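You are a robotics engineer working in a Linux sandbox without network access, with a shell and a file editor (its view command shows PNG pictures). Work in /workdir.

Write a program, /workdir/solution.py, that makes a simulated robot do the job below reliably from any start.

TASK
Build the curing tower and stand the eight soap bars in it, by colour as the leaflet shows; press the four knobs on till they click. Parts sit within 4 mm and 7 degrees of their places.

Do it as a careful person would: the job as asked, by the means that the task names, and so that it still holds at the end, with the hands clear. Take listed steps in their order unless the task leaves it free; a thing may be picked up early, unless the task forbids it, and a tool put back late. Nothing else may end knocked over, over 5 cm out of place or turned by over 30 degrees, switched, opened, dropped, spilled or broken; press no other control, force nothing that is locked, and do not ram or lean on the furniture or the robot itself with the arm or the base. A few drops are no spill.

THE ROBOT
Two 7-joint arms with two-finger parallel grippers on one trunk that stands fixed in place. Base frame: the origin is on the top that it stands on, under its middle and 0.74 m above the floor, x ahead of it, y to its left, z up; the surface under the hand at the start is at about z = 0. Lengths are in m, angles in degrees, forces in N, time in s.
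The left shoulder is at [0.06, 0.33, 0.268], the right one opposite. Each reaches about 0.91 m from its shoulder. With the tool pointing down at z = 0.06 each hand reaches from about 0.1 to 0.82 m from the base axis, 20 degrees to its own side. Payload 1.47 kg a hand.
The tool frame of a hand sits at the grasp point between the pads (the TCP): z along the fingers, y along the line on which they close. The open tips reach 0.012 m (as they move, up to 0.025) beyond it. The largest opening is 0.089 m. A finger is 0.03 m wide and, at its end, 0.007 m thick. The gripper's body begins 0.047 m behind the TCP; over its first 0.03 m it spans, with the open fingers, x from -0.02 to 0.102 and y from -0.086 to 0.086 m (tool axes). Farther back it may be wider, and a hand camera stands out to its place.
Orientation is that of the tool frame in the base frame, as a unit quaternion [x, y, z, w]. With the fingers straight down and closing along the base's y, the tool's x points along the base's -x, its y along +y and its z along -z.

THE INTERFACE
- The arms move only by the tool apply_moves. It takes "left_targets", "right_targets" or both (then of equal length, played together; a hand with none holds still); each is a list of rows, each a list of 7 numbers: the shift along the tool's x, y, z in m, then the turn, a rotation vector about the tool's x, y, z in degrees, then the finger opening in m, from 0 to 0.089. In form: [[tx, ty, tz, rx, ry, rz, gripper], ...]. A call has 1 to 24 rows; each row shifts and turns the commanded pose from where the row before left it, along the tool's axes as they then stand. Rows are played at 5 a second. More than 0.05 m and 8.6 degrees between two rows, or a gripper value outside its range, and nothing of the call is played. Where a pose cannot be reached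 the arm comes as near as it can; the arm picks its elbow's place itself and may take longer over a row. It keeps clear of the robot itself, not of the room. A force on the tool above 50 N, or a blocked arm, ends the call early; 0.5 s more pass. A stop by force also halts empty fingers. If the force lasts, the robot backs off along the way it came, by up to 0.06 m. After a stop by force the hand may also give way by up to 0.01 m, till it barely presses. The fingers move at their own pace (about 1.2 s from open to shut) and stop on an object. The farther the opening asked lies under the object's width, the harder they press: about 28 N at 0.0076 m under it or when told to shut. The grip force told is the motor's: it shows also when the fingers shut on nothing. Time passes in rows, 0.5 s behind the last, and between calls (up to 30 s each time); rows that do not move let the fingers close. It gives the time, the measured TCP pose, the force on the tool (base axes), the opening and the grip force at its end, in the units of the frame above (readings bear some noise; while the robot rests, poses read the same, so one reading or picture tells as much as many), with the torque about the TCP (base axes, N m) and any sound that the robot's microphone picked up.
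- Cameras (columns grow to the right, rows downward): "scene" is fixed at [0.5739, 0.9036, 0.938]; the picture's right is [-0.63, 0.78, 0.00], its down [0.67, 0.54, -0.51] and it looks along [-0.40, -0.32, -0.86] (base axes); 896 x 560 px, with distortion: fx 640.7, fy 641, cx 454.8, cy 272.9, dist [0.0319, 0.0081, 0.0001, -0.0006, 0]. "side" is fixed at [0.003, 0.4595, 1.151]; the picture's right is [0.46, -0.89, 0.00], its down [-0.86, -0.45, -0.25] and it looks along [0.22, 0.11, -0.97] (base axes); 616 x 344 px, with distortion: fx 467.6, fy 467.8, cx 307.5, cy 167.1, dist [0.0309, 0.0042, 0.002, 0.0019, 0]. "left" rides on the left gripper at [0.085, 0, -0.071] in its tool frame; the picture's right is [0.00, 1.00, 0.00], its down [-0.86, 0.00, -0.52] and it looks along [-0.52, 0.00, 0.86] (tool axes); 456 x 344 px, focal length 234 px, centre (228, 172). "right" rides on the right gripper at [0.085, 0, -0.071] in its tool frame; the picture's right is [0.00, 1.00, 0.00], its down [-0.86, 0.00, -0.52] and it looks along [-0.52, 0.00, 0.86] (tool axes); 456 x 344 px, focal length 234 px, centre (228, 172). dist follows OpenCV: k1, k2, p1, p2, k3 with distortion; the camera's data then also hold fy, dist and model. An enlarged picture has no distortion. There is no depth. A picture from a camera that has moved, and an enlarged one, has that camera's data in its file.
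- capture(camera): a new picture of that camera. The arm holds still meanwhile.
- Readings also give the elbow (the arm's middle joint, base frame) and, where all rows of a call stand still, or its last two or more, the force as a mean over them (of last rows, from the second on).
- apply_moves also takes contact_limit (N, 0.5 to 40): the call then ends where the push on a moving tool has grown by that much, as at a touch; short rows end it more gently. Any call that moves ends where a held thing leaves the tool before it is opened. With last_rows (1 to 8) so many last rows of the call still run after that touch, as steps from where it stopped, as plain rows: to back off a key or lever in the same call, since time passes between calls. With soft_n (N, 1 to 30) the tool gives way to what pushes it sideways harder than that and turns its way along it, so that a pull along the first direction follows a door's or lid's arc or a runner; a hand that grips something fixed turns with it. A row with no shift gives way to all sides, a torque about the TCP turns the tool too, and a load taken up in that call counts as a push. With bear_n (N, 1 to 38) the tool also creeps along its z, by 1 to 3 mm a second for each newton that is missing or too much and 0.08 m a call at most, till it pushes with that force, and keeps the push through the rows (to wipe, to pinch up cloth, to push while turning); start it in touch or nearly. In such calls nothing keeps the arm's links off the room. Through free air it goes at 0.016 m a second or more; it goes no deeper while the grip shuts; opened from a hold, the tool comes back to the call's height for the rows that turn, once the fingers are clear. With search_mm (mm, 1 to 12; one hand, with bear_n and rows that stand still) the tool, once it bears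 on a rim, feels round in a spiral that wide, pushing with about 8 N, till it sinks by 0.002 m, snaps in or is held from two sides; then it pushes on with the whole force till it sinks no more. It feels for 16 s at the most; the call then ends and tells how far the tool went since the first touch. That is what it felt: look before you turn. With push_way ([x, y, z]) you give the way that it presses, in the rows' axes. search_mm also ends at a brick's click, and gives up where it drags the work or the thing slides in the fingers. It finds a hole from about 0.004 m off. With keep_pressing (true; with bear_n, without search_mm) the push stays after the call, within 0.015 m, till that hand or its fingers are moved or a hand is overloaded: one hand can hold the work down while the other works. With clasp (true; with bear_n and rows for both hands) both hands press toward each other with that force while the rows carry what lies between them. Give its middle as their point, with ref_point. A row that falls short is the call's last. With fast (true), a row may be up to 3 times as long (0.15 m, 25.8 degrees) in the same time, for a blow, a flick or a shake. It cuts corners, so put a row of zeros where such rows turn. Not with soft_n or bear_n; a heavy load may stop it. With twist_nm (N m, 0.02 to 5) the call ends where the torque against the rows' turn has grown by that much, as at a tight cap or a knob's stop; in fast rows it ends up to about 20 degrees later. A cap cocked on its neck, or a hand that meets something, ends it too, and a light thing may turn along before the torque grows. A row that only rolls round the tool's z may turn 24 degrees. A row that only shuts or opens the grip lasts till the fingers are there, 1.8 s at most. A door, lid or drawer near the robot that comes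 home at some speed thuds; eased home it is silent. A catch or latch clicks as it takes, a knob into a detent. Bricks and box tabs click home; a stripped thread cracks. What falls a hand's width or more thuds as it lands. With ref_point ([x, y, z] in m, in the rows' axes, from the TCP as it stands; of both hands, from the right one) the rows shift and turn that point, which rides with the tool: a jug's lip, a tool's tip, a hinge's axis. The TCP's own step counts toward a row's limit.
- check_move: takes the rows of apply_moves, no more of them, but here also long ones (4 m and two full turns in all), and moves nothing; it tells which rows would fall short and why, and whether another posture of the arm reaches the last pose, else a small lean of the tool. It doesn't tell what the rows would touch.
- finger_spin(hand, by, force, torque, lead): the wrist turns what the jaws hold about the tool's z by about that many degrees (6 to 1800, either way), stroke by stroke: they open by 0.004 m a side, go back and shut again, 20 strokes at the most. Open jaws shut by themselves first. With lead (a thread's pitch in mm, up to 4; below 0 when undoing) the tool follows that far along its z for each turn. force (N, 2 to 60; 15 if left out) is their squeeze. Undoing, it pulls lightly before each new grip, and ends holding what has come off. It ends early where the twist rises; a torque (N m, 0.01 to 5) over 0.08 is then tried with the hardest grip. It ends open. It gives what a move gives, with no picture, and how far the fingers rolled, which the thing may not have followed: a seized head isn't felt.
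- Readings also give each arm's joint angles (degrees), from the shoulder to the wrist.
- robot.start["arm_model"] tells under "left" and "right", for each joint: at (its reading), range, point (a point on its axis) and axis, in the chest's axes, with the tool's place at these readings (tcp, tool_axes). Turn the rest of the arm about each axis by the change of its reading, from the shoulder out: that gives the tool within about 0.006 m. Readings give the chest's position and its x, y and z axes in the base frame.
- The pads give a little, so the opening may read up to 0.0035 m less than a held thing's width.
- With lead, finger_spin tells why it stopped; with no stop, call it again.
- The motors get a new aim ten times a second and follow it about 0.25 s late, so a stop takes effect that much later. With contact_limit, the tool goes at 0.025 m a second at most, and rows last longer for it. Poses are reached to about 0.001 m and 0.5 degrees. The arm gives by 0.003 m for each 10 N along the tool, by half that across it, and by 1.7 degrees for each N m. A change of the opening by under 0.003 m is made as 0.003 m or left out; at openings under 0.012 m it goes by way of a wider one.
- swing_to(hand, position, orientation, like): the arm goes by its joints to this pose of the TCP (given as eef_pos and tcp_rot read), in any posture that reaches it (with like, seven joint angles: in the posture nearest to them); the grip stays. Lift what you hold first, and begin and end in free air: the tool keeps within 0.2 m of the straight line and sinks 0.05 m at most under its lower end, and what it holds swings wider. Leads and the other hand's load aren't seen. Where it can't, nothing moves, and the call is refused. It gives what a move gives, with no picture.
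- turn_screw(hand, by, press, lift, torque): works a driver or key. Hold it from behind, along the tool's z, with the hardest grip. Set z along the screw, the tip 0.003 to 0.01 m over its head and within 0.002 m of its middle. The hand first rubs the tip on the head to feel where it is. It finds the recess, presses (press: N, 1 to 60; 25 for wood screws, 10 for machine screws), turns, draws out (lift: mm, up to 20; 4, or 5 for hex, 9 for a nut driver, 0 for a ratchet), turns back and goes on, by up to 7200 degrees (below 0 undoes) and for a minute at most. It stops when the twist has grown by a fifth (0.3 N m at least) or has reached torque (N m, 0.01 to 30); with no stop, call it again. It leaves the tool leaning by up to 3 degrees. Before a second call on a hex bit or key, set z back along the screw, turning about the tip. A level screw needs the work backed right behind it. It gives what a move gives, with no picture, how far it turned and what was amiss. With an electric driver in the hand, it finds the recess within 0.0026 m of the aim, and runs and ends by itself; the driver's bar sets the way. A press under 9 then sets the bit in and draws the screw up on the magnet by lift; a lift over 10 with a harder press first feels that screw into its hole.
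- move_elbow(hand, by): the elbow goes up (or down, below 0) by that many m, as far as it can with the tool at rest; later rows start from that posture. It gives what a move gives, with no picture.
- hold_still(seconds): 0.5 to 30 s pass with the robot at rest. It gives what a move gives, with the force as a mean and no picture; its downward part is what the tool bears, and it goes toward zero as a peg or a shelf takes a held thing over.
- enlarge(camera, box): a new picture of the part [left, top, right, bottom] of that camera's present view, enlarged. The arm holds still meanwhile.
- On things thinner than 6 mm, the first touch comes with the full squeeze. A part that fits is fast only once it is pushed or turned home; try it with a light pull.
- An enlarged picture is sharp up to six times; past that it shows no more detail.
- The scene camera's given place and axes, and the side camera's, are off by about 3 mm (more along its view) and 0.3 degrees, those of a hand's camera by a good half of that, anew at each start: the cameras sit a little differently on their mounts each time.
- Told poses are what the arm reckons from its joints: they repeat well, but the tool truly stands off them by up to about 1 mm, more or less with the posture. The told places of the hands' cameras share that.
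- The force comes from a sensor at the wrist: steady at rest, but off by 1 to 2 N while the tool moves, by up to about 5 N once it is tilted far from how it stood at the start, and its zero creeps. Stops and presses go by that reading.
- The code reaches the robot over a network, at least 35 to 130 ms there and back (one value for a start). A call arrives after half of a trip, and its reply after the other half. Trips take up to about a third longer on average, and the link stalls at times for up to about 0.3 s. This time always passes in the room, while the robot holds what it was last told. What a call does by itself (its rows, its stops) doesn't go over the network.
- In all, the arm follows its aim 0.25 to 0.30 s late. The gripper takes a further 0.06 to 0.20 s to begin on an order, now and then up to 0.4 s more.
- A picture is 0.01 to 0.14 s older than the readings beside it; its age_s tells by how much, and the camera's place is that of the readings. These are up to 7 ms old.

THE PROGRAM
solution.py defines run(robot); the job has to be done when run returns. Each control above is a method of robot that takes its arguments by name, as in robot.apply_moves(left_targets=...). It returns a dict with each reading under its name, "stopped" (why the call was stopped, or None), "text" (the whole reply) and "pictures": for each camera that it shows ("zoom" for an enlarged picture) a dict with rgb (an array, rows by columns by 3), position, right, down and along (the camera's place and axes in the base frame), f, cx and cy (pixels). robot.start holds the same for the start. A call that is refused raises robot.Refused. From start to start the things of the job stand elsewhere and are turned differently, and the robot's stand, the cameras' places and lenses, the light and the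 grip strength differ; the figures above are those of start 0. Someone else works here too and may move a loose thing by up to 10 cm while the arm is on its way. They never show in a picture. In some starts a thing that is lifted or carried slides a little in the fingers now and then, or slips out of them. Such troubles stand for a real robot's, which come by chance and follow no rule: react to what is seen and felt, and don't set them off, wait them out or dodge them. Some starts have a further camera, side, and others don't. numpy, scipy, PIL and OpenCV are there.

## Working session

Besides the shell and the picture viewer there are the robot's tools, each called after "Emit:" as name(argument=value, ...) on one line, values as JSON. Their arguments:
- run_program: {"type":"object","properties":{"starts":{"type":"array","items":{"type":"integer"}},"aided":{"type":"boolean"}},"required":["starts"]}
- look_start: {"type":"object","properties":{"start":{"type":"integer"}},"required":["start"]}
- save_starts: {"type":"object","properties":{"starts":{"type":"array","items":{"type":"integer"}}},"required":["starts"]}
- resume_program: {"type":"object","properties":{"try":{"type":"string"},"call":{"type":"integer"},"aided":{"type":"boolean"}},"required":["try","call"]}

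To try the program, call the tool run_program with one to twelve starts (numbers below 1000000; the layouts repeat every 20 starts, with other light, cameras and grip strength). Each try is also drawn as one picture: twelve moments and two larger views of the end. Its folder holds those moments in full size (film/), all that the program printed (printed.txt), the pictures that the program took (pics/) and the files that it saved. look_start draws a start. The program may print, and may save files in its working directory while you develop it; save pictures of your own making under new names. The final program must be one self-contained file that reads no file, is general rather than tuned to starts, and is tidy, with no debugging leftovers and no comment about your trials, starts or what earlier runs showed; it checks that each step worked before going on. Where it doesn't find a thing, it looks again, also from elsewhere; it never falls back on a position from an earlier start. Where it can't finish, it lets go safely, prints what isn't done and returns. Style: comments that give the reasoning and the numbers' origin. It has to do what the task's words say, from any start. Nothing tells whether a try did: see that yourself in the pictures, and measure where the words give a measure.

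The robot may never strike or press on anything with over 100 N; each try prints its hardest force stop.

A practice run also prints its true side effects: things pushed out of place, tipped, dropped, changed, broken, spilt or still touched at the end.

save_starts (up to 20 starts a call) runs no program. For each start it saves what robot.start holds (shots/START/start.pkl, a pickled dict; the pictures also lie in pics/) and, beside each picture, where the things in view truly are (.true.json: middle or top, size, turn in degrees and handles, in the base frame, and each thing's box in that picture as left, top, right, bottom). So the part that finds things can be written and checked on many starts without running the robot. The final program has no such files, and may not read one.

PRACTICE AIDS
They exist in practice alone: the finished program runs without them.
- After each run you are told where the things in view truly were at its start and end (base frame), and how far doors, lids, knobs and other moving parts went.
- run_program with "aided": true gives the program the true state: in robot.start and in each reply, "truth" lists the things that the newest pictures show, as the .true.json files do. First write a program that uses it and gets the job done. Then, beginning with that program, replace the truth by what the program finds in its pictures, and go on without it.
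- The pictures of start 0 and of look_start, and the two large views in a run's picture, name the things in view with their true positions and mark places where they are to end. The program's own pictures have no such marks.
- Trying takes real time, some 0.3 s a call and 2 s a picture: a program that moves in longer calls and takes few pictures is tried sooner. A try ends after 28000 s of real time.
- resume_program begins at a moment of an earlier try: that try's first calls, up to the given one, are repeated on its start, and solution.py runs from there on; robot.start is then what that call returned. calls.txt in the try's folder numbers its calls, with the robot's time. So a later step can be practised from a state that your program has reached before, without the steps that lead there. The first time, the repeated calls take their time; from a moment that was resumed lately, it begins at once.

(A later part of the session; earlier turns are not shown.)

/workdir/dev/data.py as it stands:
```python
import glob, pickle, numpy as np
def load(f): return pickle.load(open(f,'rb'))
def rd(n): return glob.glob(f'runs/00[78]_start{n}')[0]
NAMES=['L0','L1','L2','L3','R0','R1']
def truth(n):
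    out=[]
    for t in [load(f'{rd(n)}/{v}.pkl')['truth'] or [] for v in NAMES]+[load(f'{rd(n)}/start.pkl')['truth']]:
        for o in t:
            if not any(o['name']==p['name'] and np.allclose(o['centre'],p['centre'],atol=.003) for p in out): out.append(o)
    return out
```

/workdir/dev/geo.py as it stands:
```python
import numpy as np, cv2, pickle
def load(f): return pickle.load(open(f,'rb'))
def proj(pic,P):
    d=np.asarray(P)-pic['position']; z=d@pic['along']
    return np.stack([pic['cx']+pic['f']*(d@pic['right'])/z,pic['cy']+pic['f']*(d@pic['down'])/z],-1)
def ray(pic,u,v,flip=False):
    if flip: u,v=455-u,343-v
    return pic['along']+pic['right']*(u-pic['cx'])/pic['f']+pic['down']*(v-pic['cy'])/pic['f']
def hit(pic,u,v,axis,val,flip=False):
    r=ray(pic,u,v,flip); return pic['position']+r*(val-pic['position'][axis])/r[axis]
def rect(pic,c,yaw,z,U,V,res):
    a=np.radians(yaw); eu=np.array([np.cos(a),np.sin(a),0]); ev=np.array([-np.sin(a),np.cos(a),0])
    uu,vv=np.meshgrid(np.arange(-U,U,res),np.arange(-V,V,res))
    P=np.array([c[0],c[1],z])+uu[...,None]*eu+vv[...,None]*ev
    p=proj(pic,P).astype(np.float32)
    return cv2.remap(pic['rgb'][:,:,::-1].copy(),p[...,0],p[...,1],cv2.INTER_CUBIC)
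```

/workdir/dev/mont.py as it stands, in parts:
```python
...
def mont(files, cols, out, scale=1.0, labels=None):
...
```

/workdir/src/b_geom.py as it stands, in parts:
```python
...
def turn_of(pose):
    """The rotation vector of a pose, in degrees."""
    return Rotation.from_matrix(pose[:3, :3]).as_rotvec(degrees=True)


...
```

View /workdir/dev/v.png

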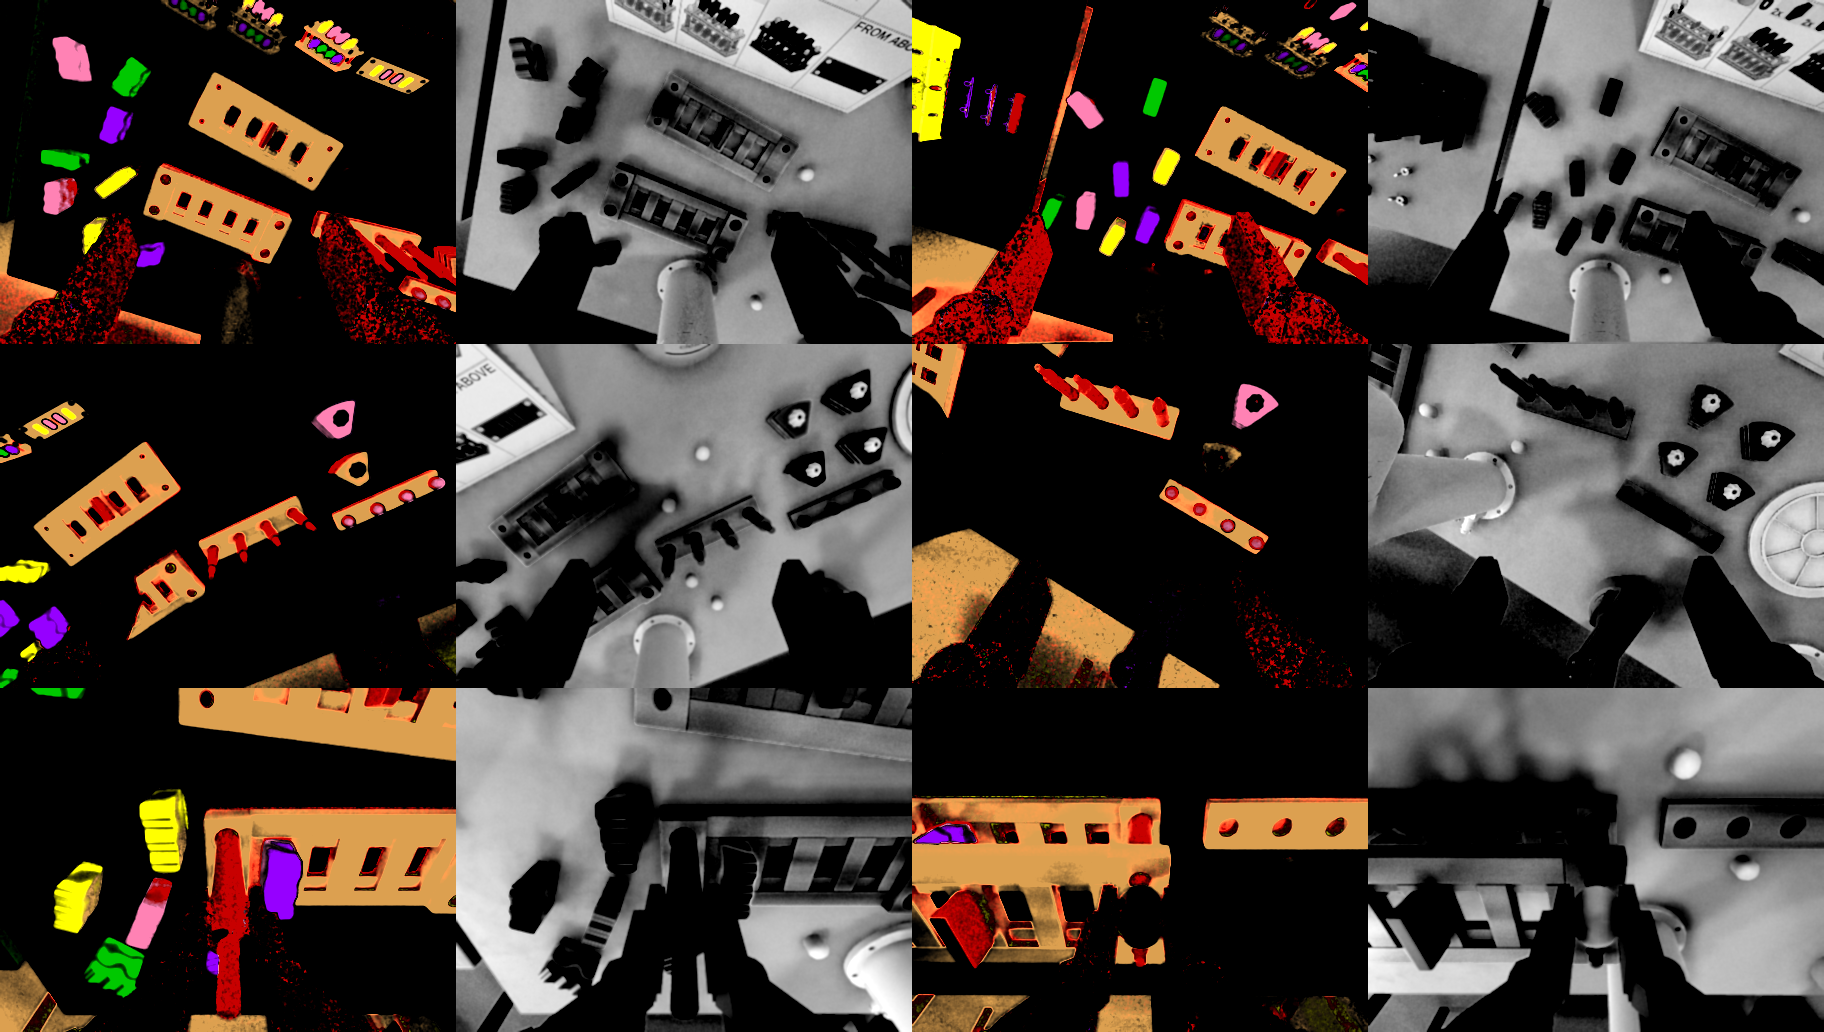

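```bash
cd /workdir; cat > dev/t_m.py <<'E'
import sys; sys.path.insert(0,'dev')
from data import *; from sol import *
np.set_printoptions(precision=4,suppress=True,linewidth=200)
for n in list(range(20,40,2)):
    s=load(rd(n)+'/start.pkl')
    for side in('left','right'):
        p=s['pictures'][side]; T=np.eye(4); T[:3,:3]=Rotation.from_quat(s[side+'_tcp_rot']).as_matrix(); T[:3,3]=s[side+'_eef_pos']
        C=np.eye(4); C[:3]=np.c_[p['right'],p['down'],p['along'],p['position']]; M=inv(T)@C
        print(n,side,M[:3,3],M[:3,2],p['f'],p['cx'],p['cy'],p['rgb'].shape,s[side+'_eef_pos'],s[side+'_grip_width'],s['chest position'] if side=='left' else s['arm_model']['left'].keys() if n==20 else '')
print(s['arm_model']['left'])
E
python3 dev/t_m.py; python3 - <<'E'
import sys; sys.path.insert(0,'dev')
from geo import *; from mont import mont
ims=[]
for n in ('own0_89','own0_60','own0_25','own0_0','gripz0_89','gripz0_25','gripz-90_89','gripz-90_25'):
    p=load(f'runs/004_start0/{n}.pkl'); im=p['rgb'][:,:,::-1].astype(float); ims.append((255*(im/255)**0.6).astype(np.uint8))
mont(ims,4,'dev/v.png',1.0)
E
```

```text
20 left [ 0.0848  0.0009 -0.0711] [-0.5175 -0.0015  0.8557] 234.1 228.0 172.0 (344, 456, 3) [0.0688, 0.7305, 0.2762] 0.0887 [-0.0, 0.0, 0.268]
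20 right [ 0.085  -0.0008 -0.0704] [-0.5175 -0.0008  0.8558] 234.1 228.0 172.0 (344, 456, 3) [0.4599, 0.0459, 0.2724] 0.0887 dict_keys(['at', 'range', 'point', 'axis', 'slides', 'tcp', 'tool_axes'])
22 left [ 0.0851  0.0008 -0.071 ] [-0.5187  0.0021  0.855 ] 234.1 228.0 172.0 (344, 456, 3) [0.068, 0.7304, 0.2818] 0.0888 [0.0, 0.0, 0.2679]
22 right [ 0.0849 -0.0007 -0.0705] [-0.5181  0.0002  0.8553] 234.1 228.0 172.0 (344, 456, 3) [0.5419, 0.0171, 0.2529] 0.0888 
24 left [ 0.086   0.0002 -0.0706] [-0.5173 -0.0007  0.8559] 234.1 228.0 172.0 (344, 456, 3) [0.069, 0.7305, 0.3429] 0.0888 [0.0, 0.0001, 0.2682]
24 right [ 0.0848 -0.0004 -0.0705] [-0.5162 -0.0001  0.8565] 234.1 228.0 172.0 (344, 456, 3) [0.4631, 0.0037, 0.332] 0.0888 
26 left [ 0.0862 -0.0009 -0.0708] [-0.5174  0.0013  0.8558] 234.1 228.0 172.0 (344, 456, 3) [0.0688, 0.7306, 0.2823] 0.0887 [0.0, 0.0001, 0.268]
26 right [ 0.0846  0.0002 -0.0704] [-0.5181  0.0024  0.8553] 234.1 228.0 172.0 (344, 456, 3) [0.4548, 0.0871, 0.2916] 0.0887 
28 left [ 0.0863 -0.0004 -0.0711] [-0.5176  0.0005  0.8556] 234.1 228.0 172.0 (344, 456, 3) [0.0685, 0.7303, 0.3235] 0.0887 [0.0001, -0.0, 0.268]
28 right [ 0.0845  0.0005 -0.0706] [-0.5176  0.0015  0.8556] 234.1 228.0 172.0 (344, 456, 3) [0.4622, 0.0276, 0.2506] 0.0887 
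30 left [ 0.0846  0.0008 -0.0711] [-0.5189  0.0005  0.8549] 234.1 228.0 172.0 (344, 456, 3) [0.0687, 0.7304, 0.3539] 0.0888 [-0.0, 0.0001, 0.2679]
30 right [ 0.0854 -0.0005 -0.0704] [-0.5193  0.0001  0.8546] 234.1 228.0 172.0 (344, 456, 3) [0.4629, 0.0121, 0.2621] 0.0888 
32 left [ 0.085  -0.0012 -0.0711] [-0.5165 -0.0003  0.8563] 234.1 228.0 172.0 (344, 456, 3) [0.069, 0.7301, 0.2476] 0.0887 [-0.0001, 0.0001, 0.2679]
32 right [ 0.0853  0.0009 -0.0704] [-0.5168 -0.0008  0.856 ] 234.1 228.0 172.0 (344, 456, 3) [0.39, 0.0351, 0.3482] 0.0887 
34 left [ 0.0855  0.0009 -0.071 ] [-0.5179 -0.0015  0.8555] 234.1 228.0 172.0 (344, 456, 3) [0.0691, 0.7303, 0.3537] 0.0888 [-0.0001, 0.0, 0.2682]
34 right [ 0.0846 -0.0005 -0.0704] [-0.5175 -0.001   0.8557] 234.1 228.0 172.0 (344, 456, 3) [0.3891, 0.0438, 0.3471] 0.0888 
36 left [ 0.0858 -0.0008 -0.071 ] [-0.517 -0.001  0.856] 234.1 228.0 172.0 (344, 456, 3) [0.0684, 0.7302, 0.3538] 0.0888 [0.0001, -0.0001, 0.2682]
36 right [ 0.0847  0.0009 -0.0704] [-0.5172 -0.0002  0.8559] 234.1 228.0 172.0 (344, 456, 3) [0.4572, 0.072, 0.2783] 0.0888 
38 left [ 0.0846 -0.0012 -0.0711] [-0.5176 -0.0011  0.8556] 234.1 228.0 172.0 (344, 456, 3) [0.0683, 0.7302, 0.3248] 0.0889 [-0.0, 0.0001, 0.268]
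38 right [ 0.0855  0.0007 -0.0703] [-0.5173 -0.0009  0.8558] 234.1 228.0 172.0 (344, 456, 3) [0.3866, 0.062, 0.2884] 0.0889 
{'at': [-86.75, -15.32, -1.79, 116.87, -0.47, 78.47, 91.64], 'range': [[-175.0, 175.0], [-116.0, 118.0], [-175.0, 175.0], [-3.0, 181.0], [-175.0, 175.0], [-95.0, 178.0], [-175.0, 175.0]], 'point': [[0.06, 0.33, 0.0], [0.06, 0.33, 0.0], [0.0556, 0.2527, 0.2826], [0.0568, 0.3033, 0.2965], [0.0661, 0.6543, 0.3038], [0.0661, 0.6543, 0.3038], [0.0683, 0.7302, 0.2068]], 'axis': [[0.0, 0.0, -1.0], [-0.9984, 0.0567, 0.0], [0.015, 0.2637, -0.9645], [-0.9996, 0.0265, -0.0083], [-0.0277, -0.9793, 0.2003], [-0.9996, 0.0282, -0.0003], [-0.0003, 0.0004, 1.0]], 'slides': [False, False, False, False, False, False, False], 'tcp': [0.0683, 0.7302, 0.057], 'tool_axes': [[-1.0, -0.0004, -0.0003], [-0.0004, 1.0, -0.0004], [0.0003, -0.0004, -1.0]]}Traceback (most recent call last):
  File "<stdin>", line 5, in <module>
  File "/workdir/dev/geo.py", line 2, in load
    def load(f): return pickle.load(open(f,'rb'))
                                    ~~~~^^^^^^^^
FileNotFoundError: [Errno 2] No such file or directory: 'runs/004_start0/own0_60.pkl'
```

View /workdir/dev/v.png

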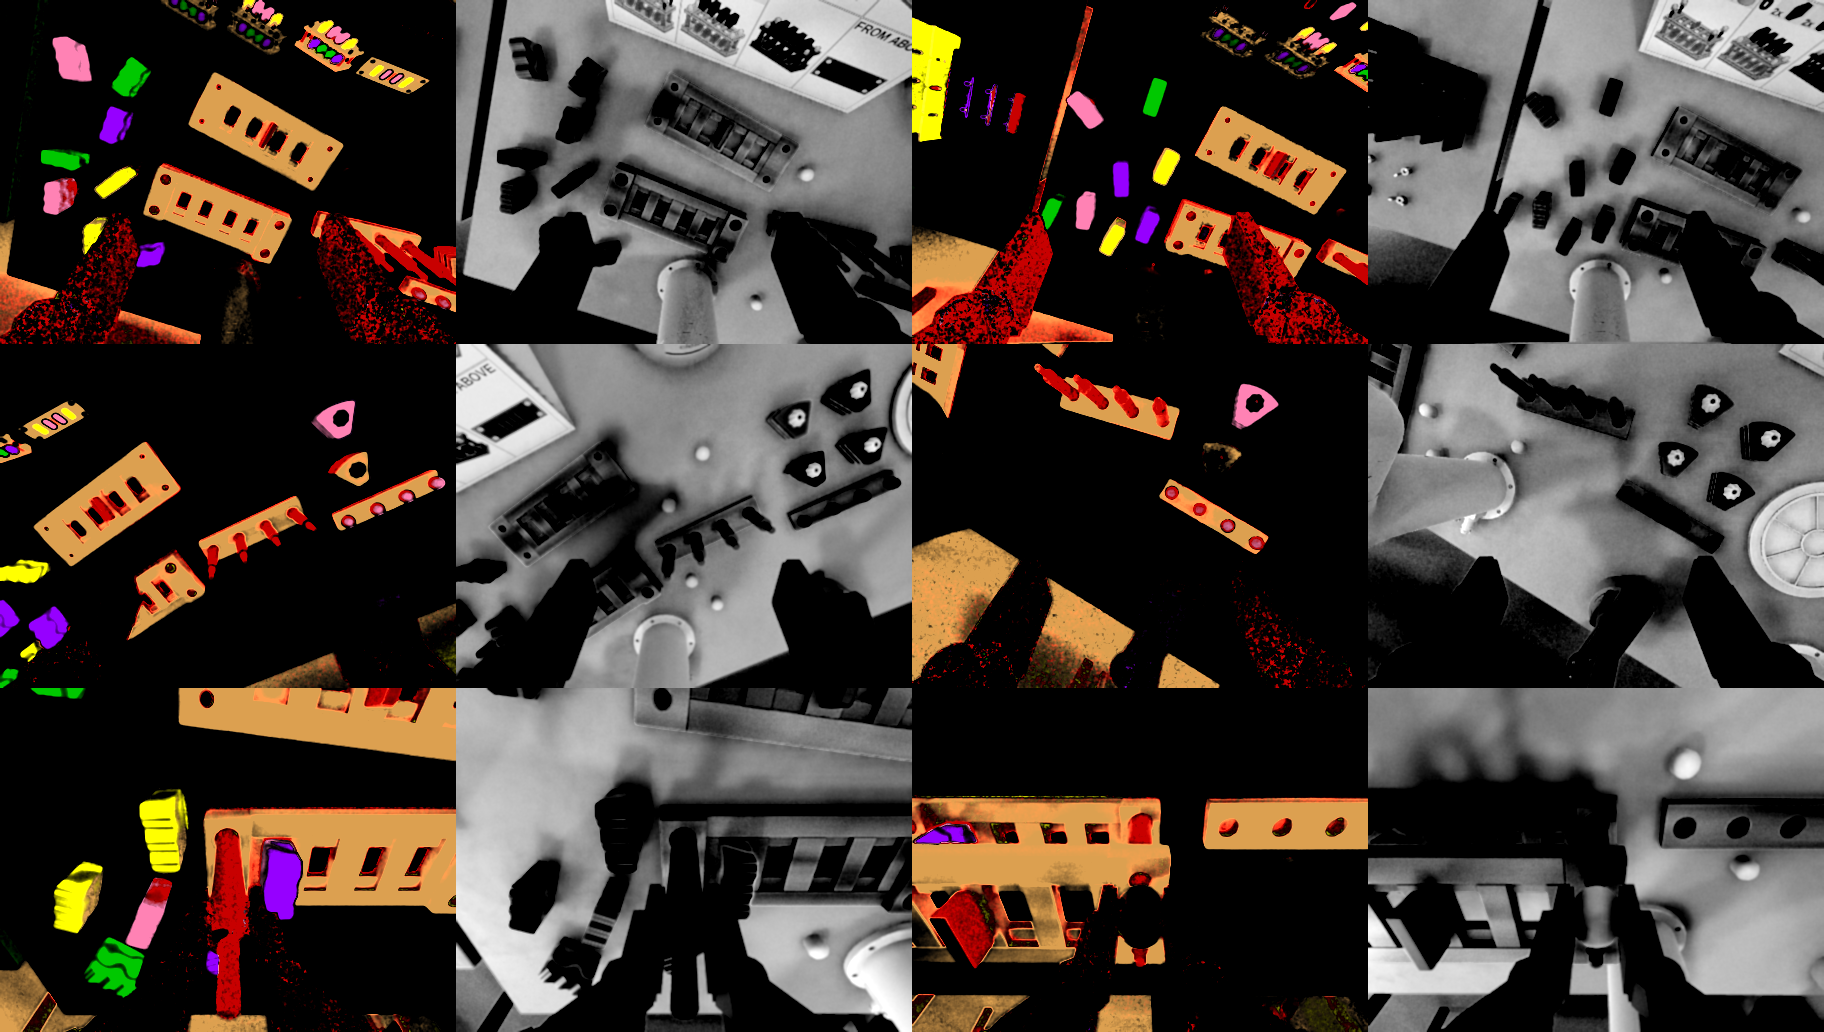

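```bash
cd /workdir; cat > dev/t_m.py <<'E'
import sys; sys.path.insert(0,'dev')
from data import *; from sol import *
np.set_printoptions(precision=2,suppress=True,linewidth=200)
def show(n,p,s,side):
    T=np.eye(4); T[:3,:3]=Rotation.from_quat(s[side+'_tcp_rot']).as_matrix(); T[:3,3]=s[side+'_eef_pos']
    C=np.eye(4); C[:3]=np.c_[p['right'],p['down'],p['along'],p['position']]; M=inv(T)@C
    N=np.eye(4); N[:3]=np.c_[[0,1,0],[-.8557,0,-.5175],[-.5175,0,.8557],[.085,0,-.071]]
    print(n,(M[:3,3]-N[:3,3])*1000,'world',T[:3,:3]@(M[:3,3]-N[:3,3])*1000,turn_of(inv(N)@M),s[side+'_eef_pos'],p.get('age_s'))
for f in sorted(glob.glob('runs/01[012]_start0/*.pkl')+glob.glob('runs/009_start0/*.pkl')):
    p=load(f); show(f[5:],p,p['read'],'left')
s=load('shots/0/start.pkl'); show('start',s['pictures']['left'],s,'left')
for n in (20,22,24,26):
    s=load(rd(n)+'/start.pkl'); show(n,s['pictures']['left'],s,'left'); p=load(rd(n)+'/tipL0.pkl'); show(n,p,p['read'],'left')
E
python3 dev/t_m.py
```

```text
009_start0/above.pkl [-0.64  0.81  0.13] world [-0.64 -0.81 -0.13] [ 0.01 -0.04 -0.01] [0.2148, 0.5661, 0.0901] 0.017
009_start0/after.pkl [-0.37 -0.08 -0.48] world [-0.36  0.08  0.48] [ 0.08  0.11 -0.08] [0.2159, 0.5656, 0.1483] 0.041
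009_start0/held.pkl [-0.87 -0.01 -0.57] world [-0.37 -0.78  0.57] [ 0.15  0.   -0.01] [0.3896, 0.7807, 0.1494] 0.046
009_start0/pre.pkl [-1.4  -0.4   0.58] world [-0.95 -1.11 -0.57] [ 0.05 -0.06 -0.02] [0.3905, 0.7817, 0.0754] 0.026
010_start0/abovepost.pkl [-0.66  0.36  0.57] world [-0.66 -0.36 -0.57] [ 0.04  0.04 -0.14] [0.2458, 0.6072, 0.1355] 0.023
010_start0/after.pkl [-0.45  0.66 -0.23] world [-0.46 -0.66  0.23] [ 0.06  0.1  -0.13] [0.2469, 0.6088, 0.2053] 0.028
010_start0/heldpost.pkl [ 0.9   0.76 -0.24] world [-0.76 -0.9   0.24] [ 0.06  0.03 -0.15] [0.2396, 0.3058, 0.2196] 0.039
010_start0/prepost.pkl [ 0.7   0.66 -0.04] world [-0.66 -0.7   0.04] [-0.   -0.05 -0.11] [0.2397, 0.3065, 0.15] 0.045
011_start0/aboveshelf.pkl [-0.6   0.49  0.6 ] world [-0.6  -0.49 -0.6 ] [0.05 0.11 0.04] [0.2149, 0.5, 0.1834] 0.04
011_start0/heldshelf.pkl [-0.57  0.79 -0.16] world [-0.66 -0.72  0.16] [ 0.07  0.01 -0.09] [0.3585, 0.5105, 0.2205] 0.036
011_start0/highshelf.pkl [-0.5   1.03  0.2 ] world [-0.5  -1.03 -0.2 ] [ 0.03  0.01 -0.08] [0.2144, 0.5004, 0.22] 0.04
011_start0/onshelf.pkl [-0.6   0.63 -0.  ] world [-0.6  -0.63 -0.  ] [ 0.05  0.01 -0.07] [0.2154, 0.5009, 0.1489] 0.041
011_start0/preshelf.pkl [-0.68  0.74  0.35] world [-0.77 -0.66 -0.35] [ 0.06 -0.04 -0.14] [0.3592, 0.511, 0.0998] 0.022
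012_start0/aboveknob.pkl [-0.74  0.43 -0.17] world [-0.74 -0.43  0.17] [ 0.11  0.   -0.04] [0.2458, 0.3919, 0.1657] 0.037
012_start0/abovesoap.pkl [-0.44  0.71  0.03] world [-0.44 -0.71 -0.03] [ 0.04  0.05 -0.08] [0.2148, 0.5664, 0.1801] 0.033
012_start0/afterknob.pkl [-0.4   0.77  0.2 ] world [-0.4  -0.77 -0.2 ] [ 0.01 -0.01 -0.04] [0.2491, 0.3928, 0.205] 0.024
012_start0/aftersoap.pkl [-0.6   0.17  0.2 ] world [-0.6  -0.17 -0.2 ] [-0.02  0.14 -0.04] [0.2153, 0.5678, 0.2452] 0.049
012_start0/heldknob.pkl [-0.44  0.73 -0.17] world [-0.44 -0.73  0.17] [ 0.11 -0.   -0.04] [0.3392, 0.319, 0.2198] 0.05
012_start0/preknob.pkl [-0.38  0.73 -0.04] world [-0.38 -0.73  0.04] [ 0.17  0.   -0.06] [0.3392, 0.3193, 0.0699] 0.019
012_start0/tower.pkl [-0.6   0.22 -0.2 ] world [-0.6  -0.22  0.2 ] [ 0.08  0.11 -0.06] [0.215, 0.4993, 0.2601] 0.045
start [ 0.9  -0.73 -0.  ] world [-0.9  -0.73  0.  ] [ 0.01  0.03 -0.03] [0.0681, 0.7304, 0.3441] 0.041
20 [-0.2   0.93 -0.1 ] world [0.2  0.93 0.1 ] [-0.   -0.08  0.01] [0.0688, 0.7305, 0.2762] 0.03
20 [ 0.98 -0.62  0.07] world [-0.06  1.13  0.26] [0.03 0.11 0.05] [0.2205, 0.6696, 0.3253] 0.05
22 [ 0.1  0.8 -0. ] world [-0.1  0.8  0. ] [-0.08  0.12 -0.05] [0.068, 0.7304, 0.2818] 0.037
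22 [ 1.01 -0.4   0.37] world [ 0.19  1.13 -0.03] [-0.    0.09 -0.17] [0.2204, 0.6697, 0.3261] 0.047
24 [1.   0.23 0.4 ] world [-1.    0.23 -0.4 ] [ 0.02 -0.04 -0.03] [0.069, 0.7305, 0.3429] 0.052
24 [-0.3  -0.59 -0.05] world [-0.66  0.03 -0.04] [ 0.02 -0.01  0.07] [0.2204, 0.6694, 0.3259] 0.048
26 [ 1.2 -0.9  0.2] world [-1.2 -0.9 -0.2] [0.01 0.07 0.03] [0.0688, 0.7306, 0.2823] 0.073
26 [-0.45 -0.66 -0.1 ] world [-0.81 -0.07 -0.04] [ 0.05  0.02 -0.02] [0.2202, 0.6693, 0.3253] 0.075
```

```bash
cd /workdir
python3 - <<'E'
import sys; sys.path.insert(0,'dev')
from geo import *; from mont import mont
ims=[]
for n in ('own0_89','own-90_60','own0_25','own-90_0','gripz0_89','gripz0_25','gripz-90_89','gripz-90_25'):
    p=load(f'runs/004_start0/{n}.pkl'); im=p['rgb'][:,:,::-1].astype(float); ims.append((255*(im/255)**0.6).astype(np.uint8))
mont(ims,4,'dev/v.png',1.0)
E
```

```text
(no output)
```

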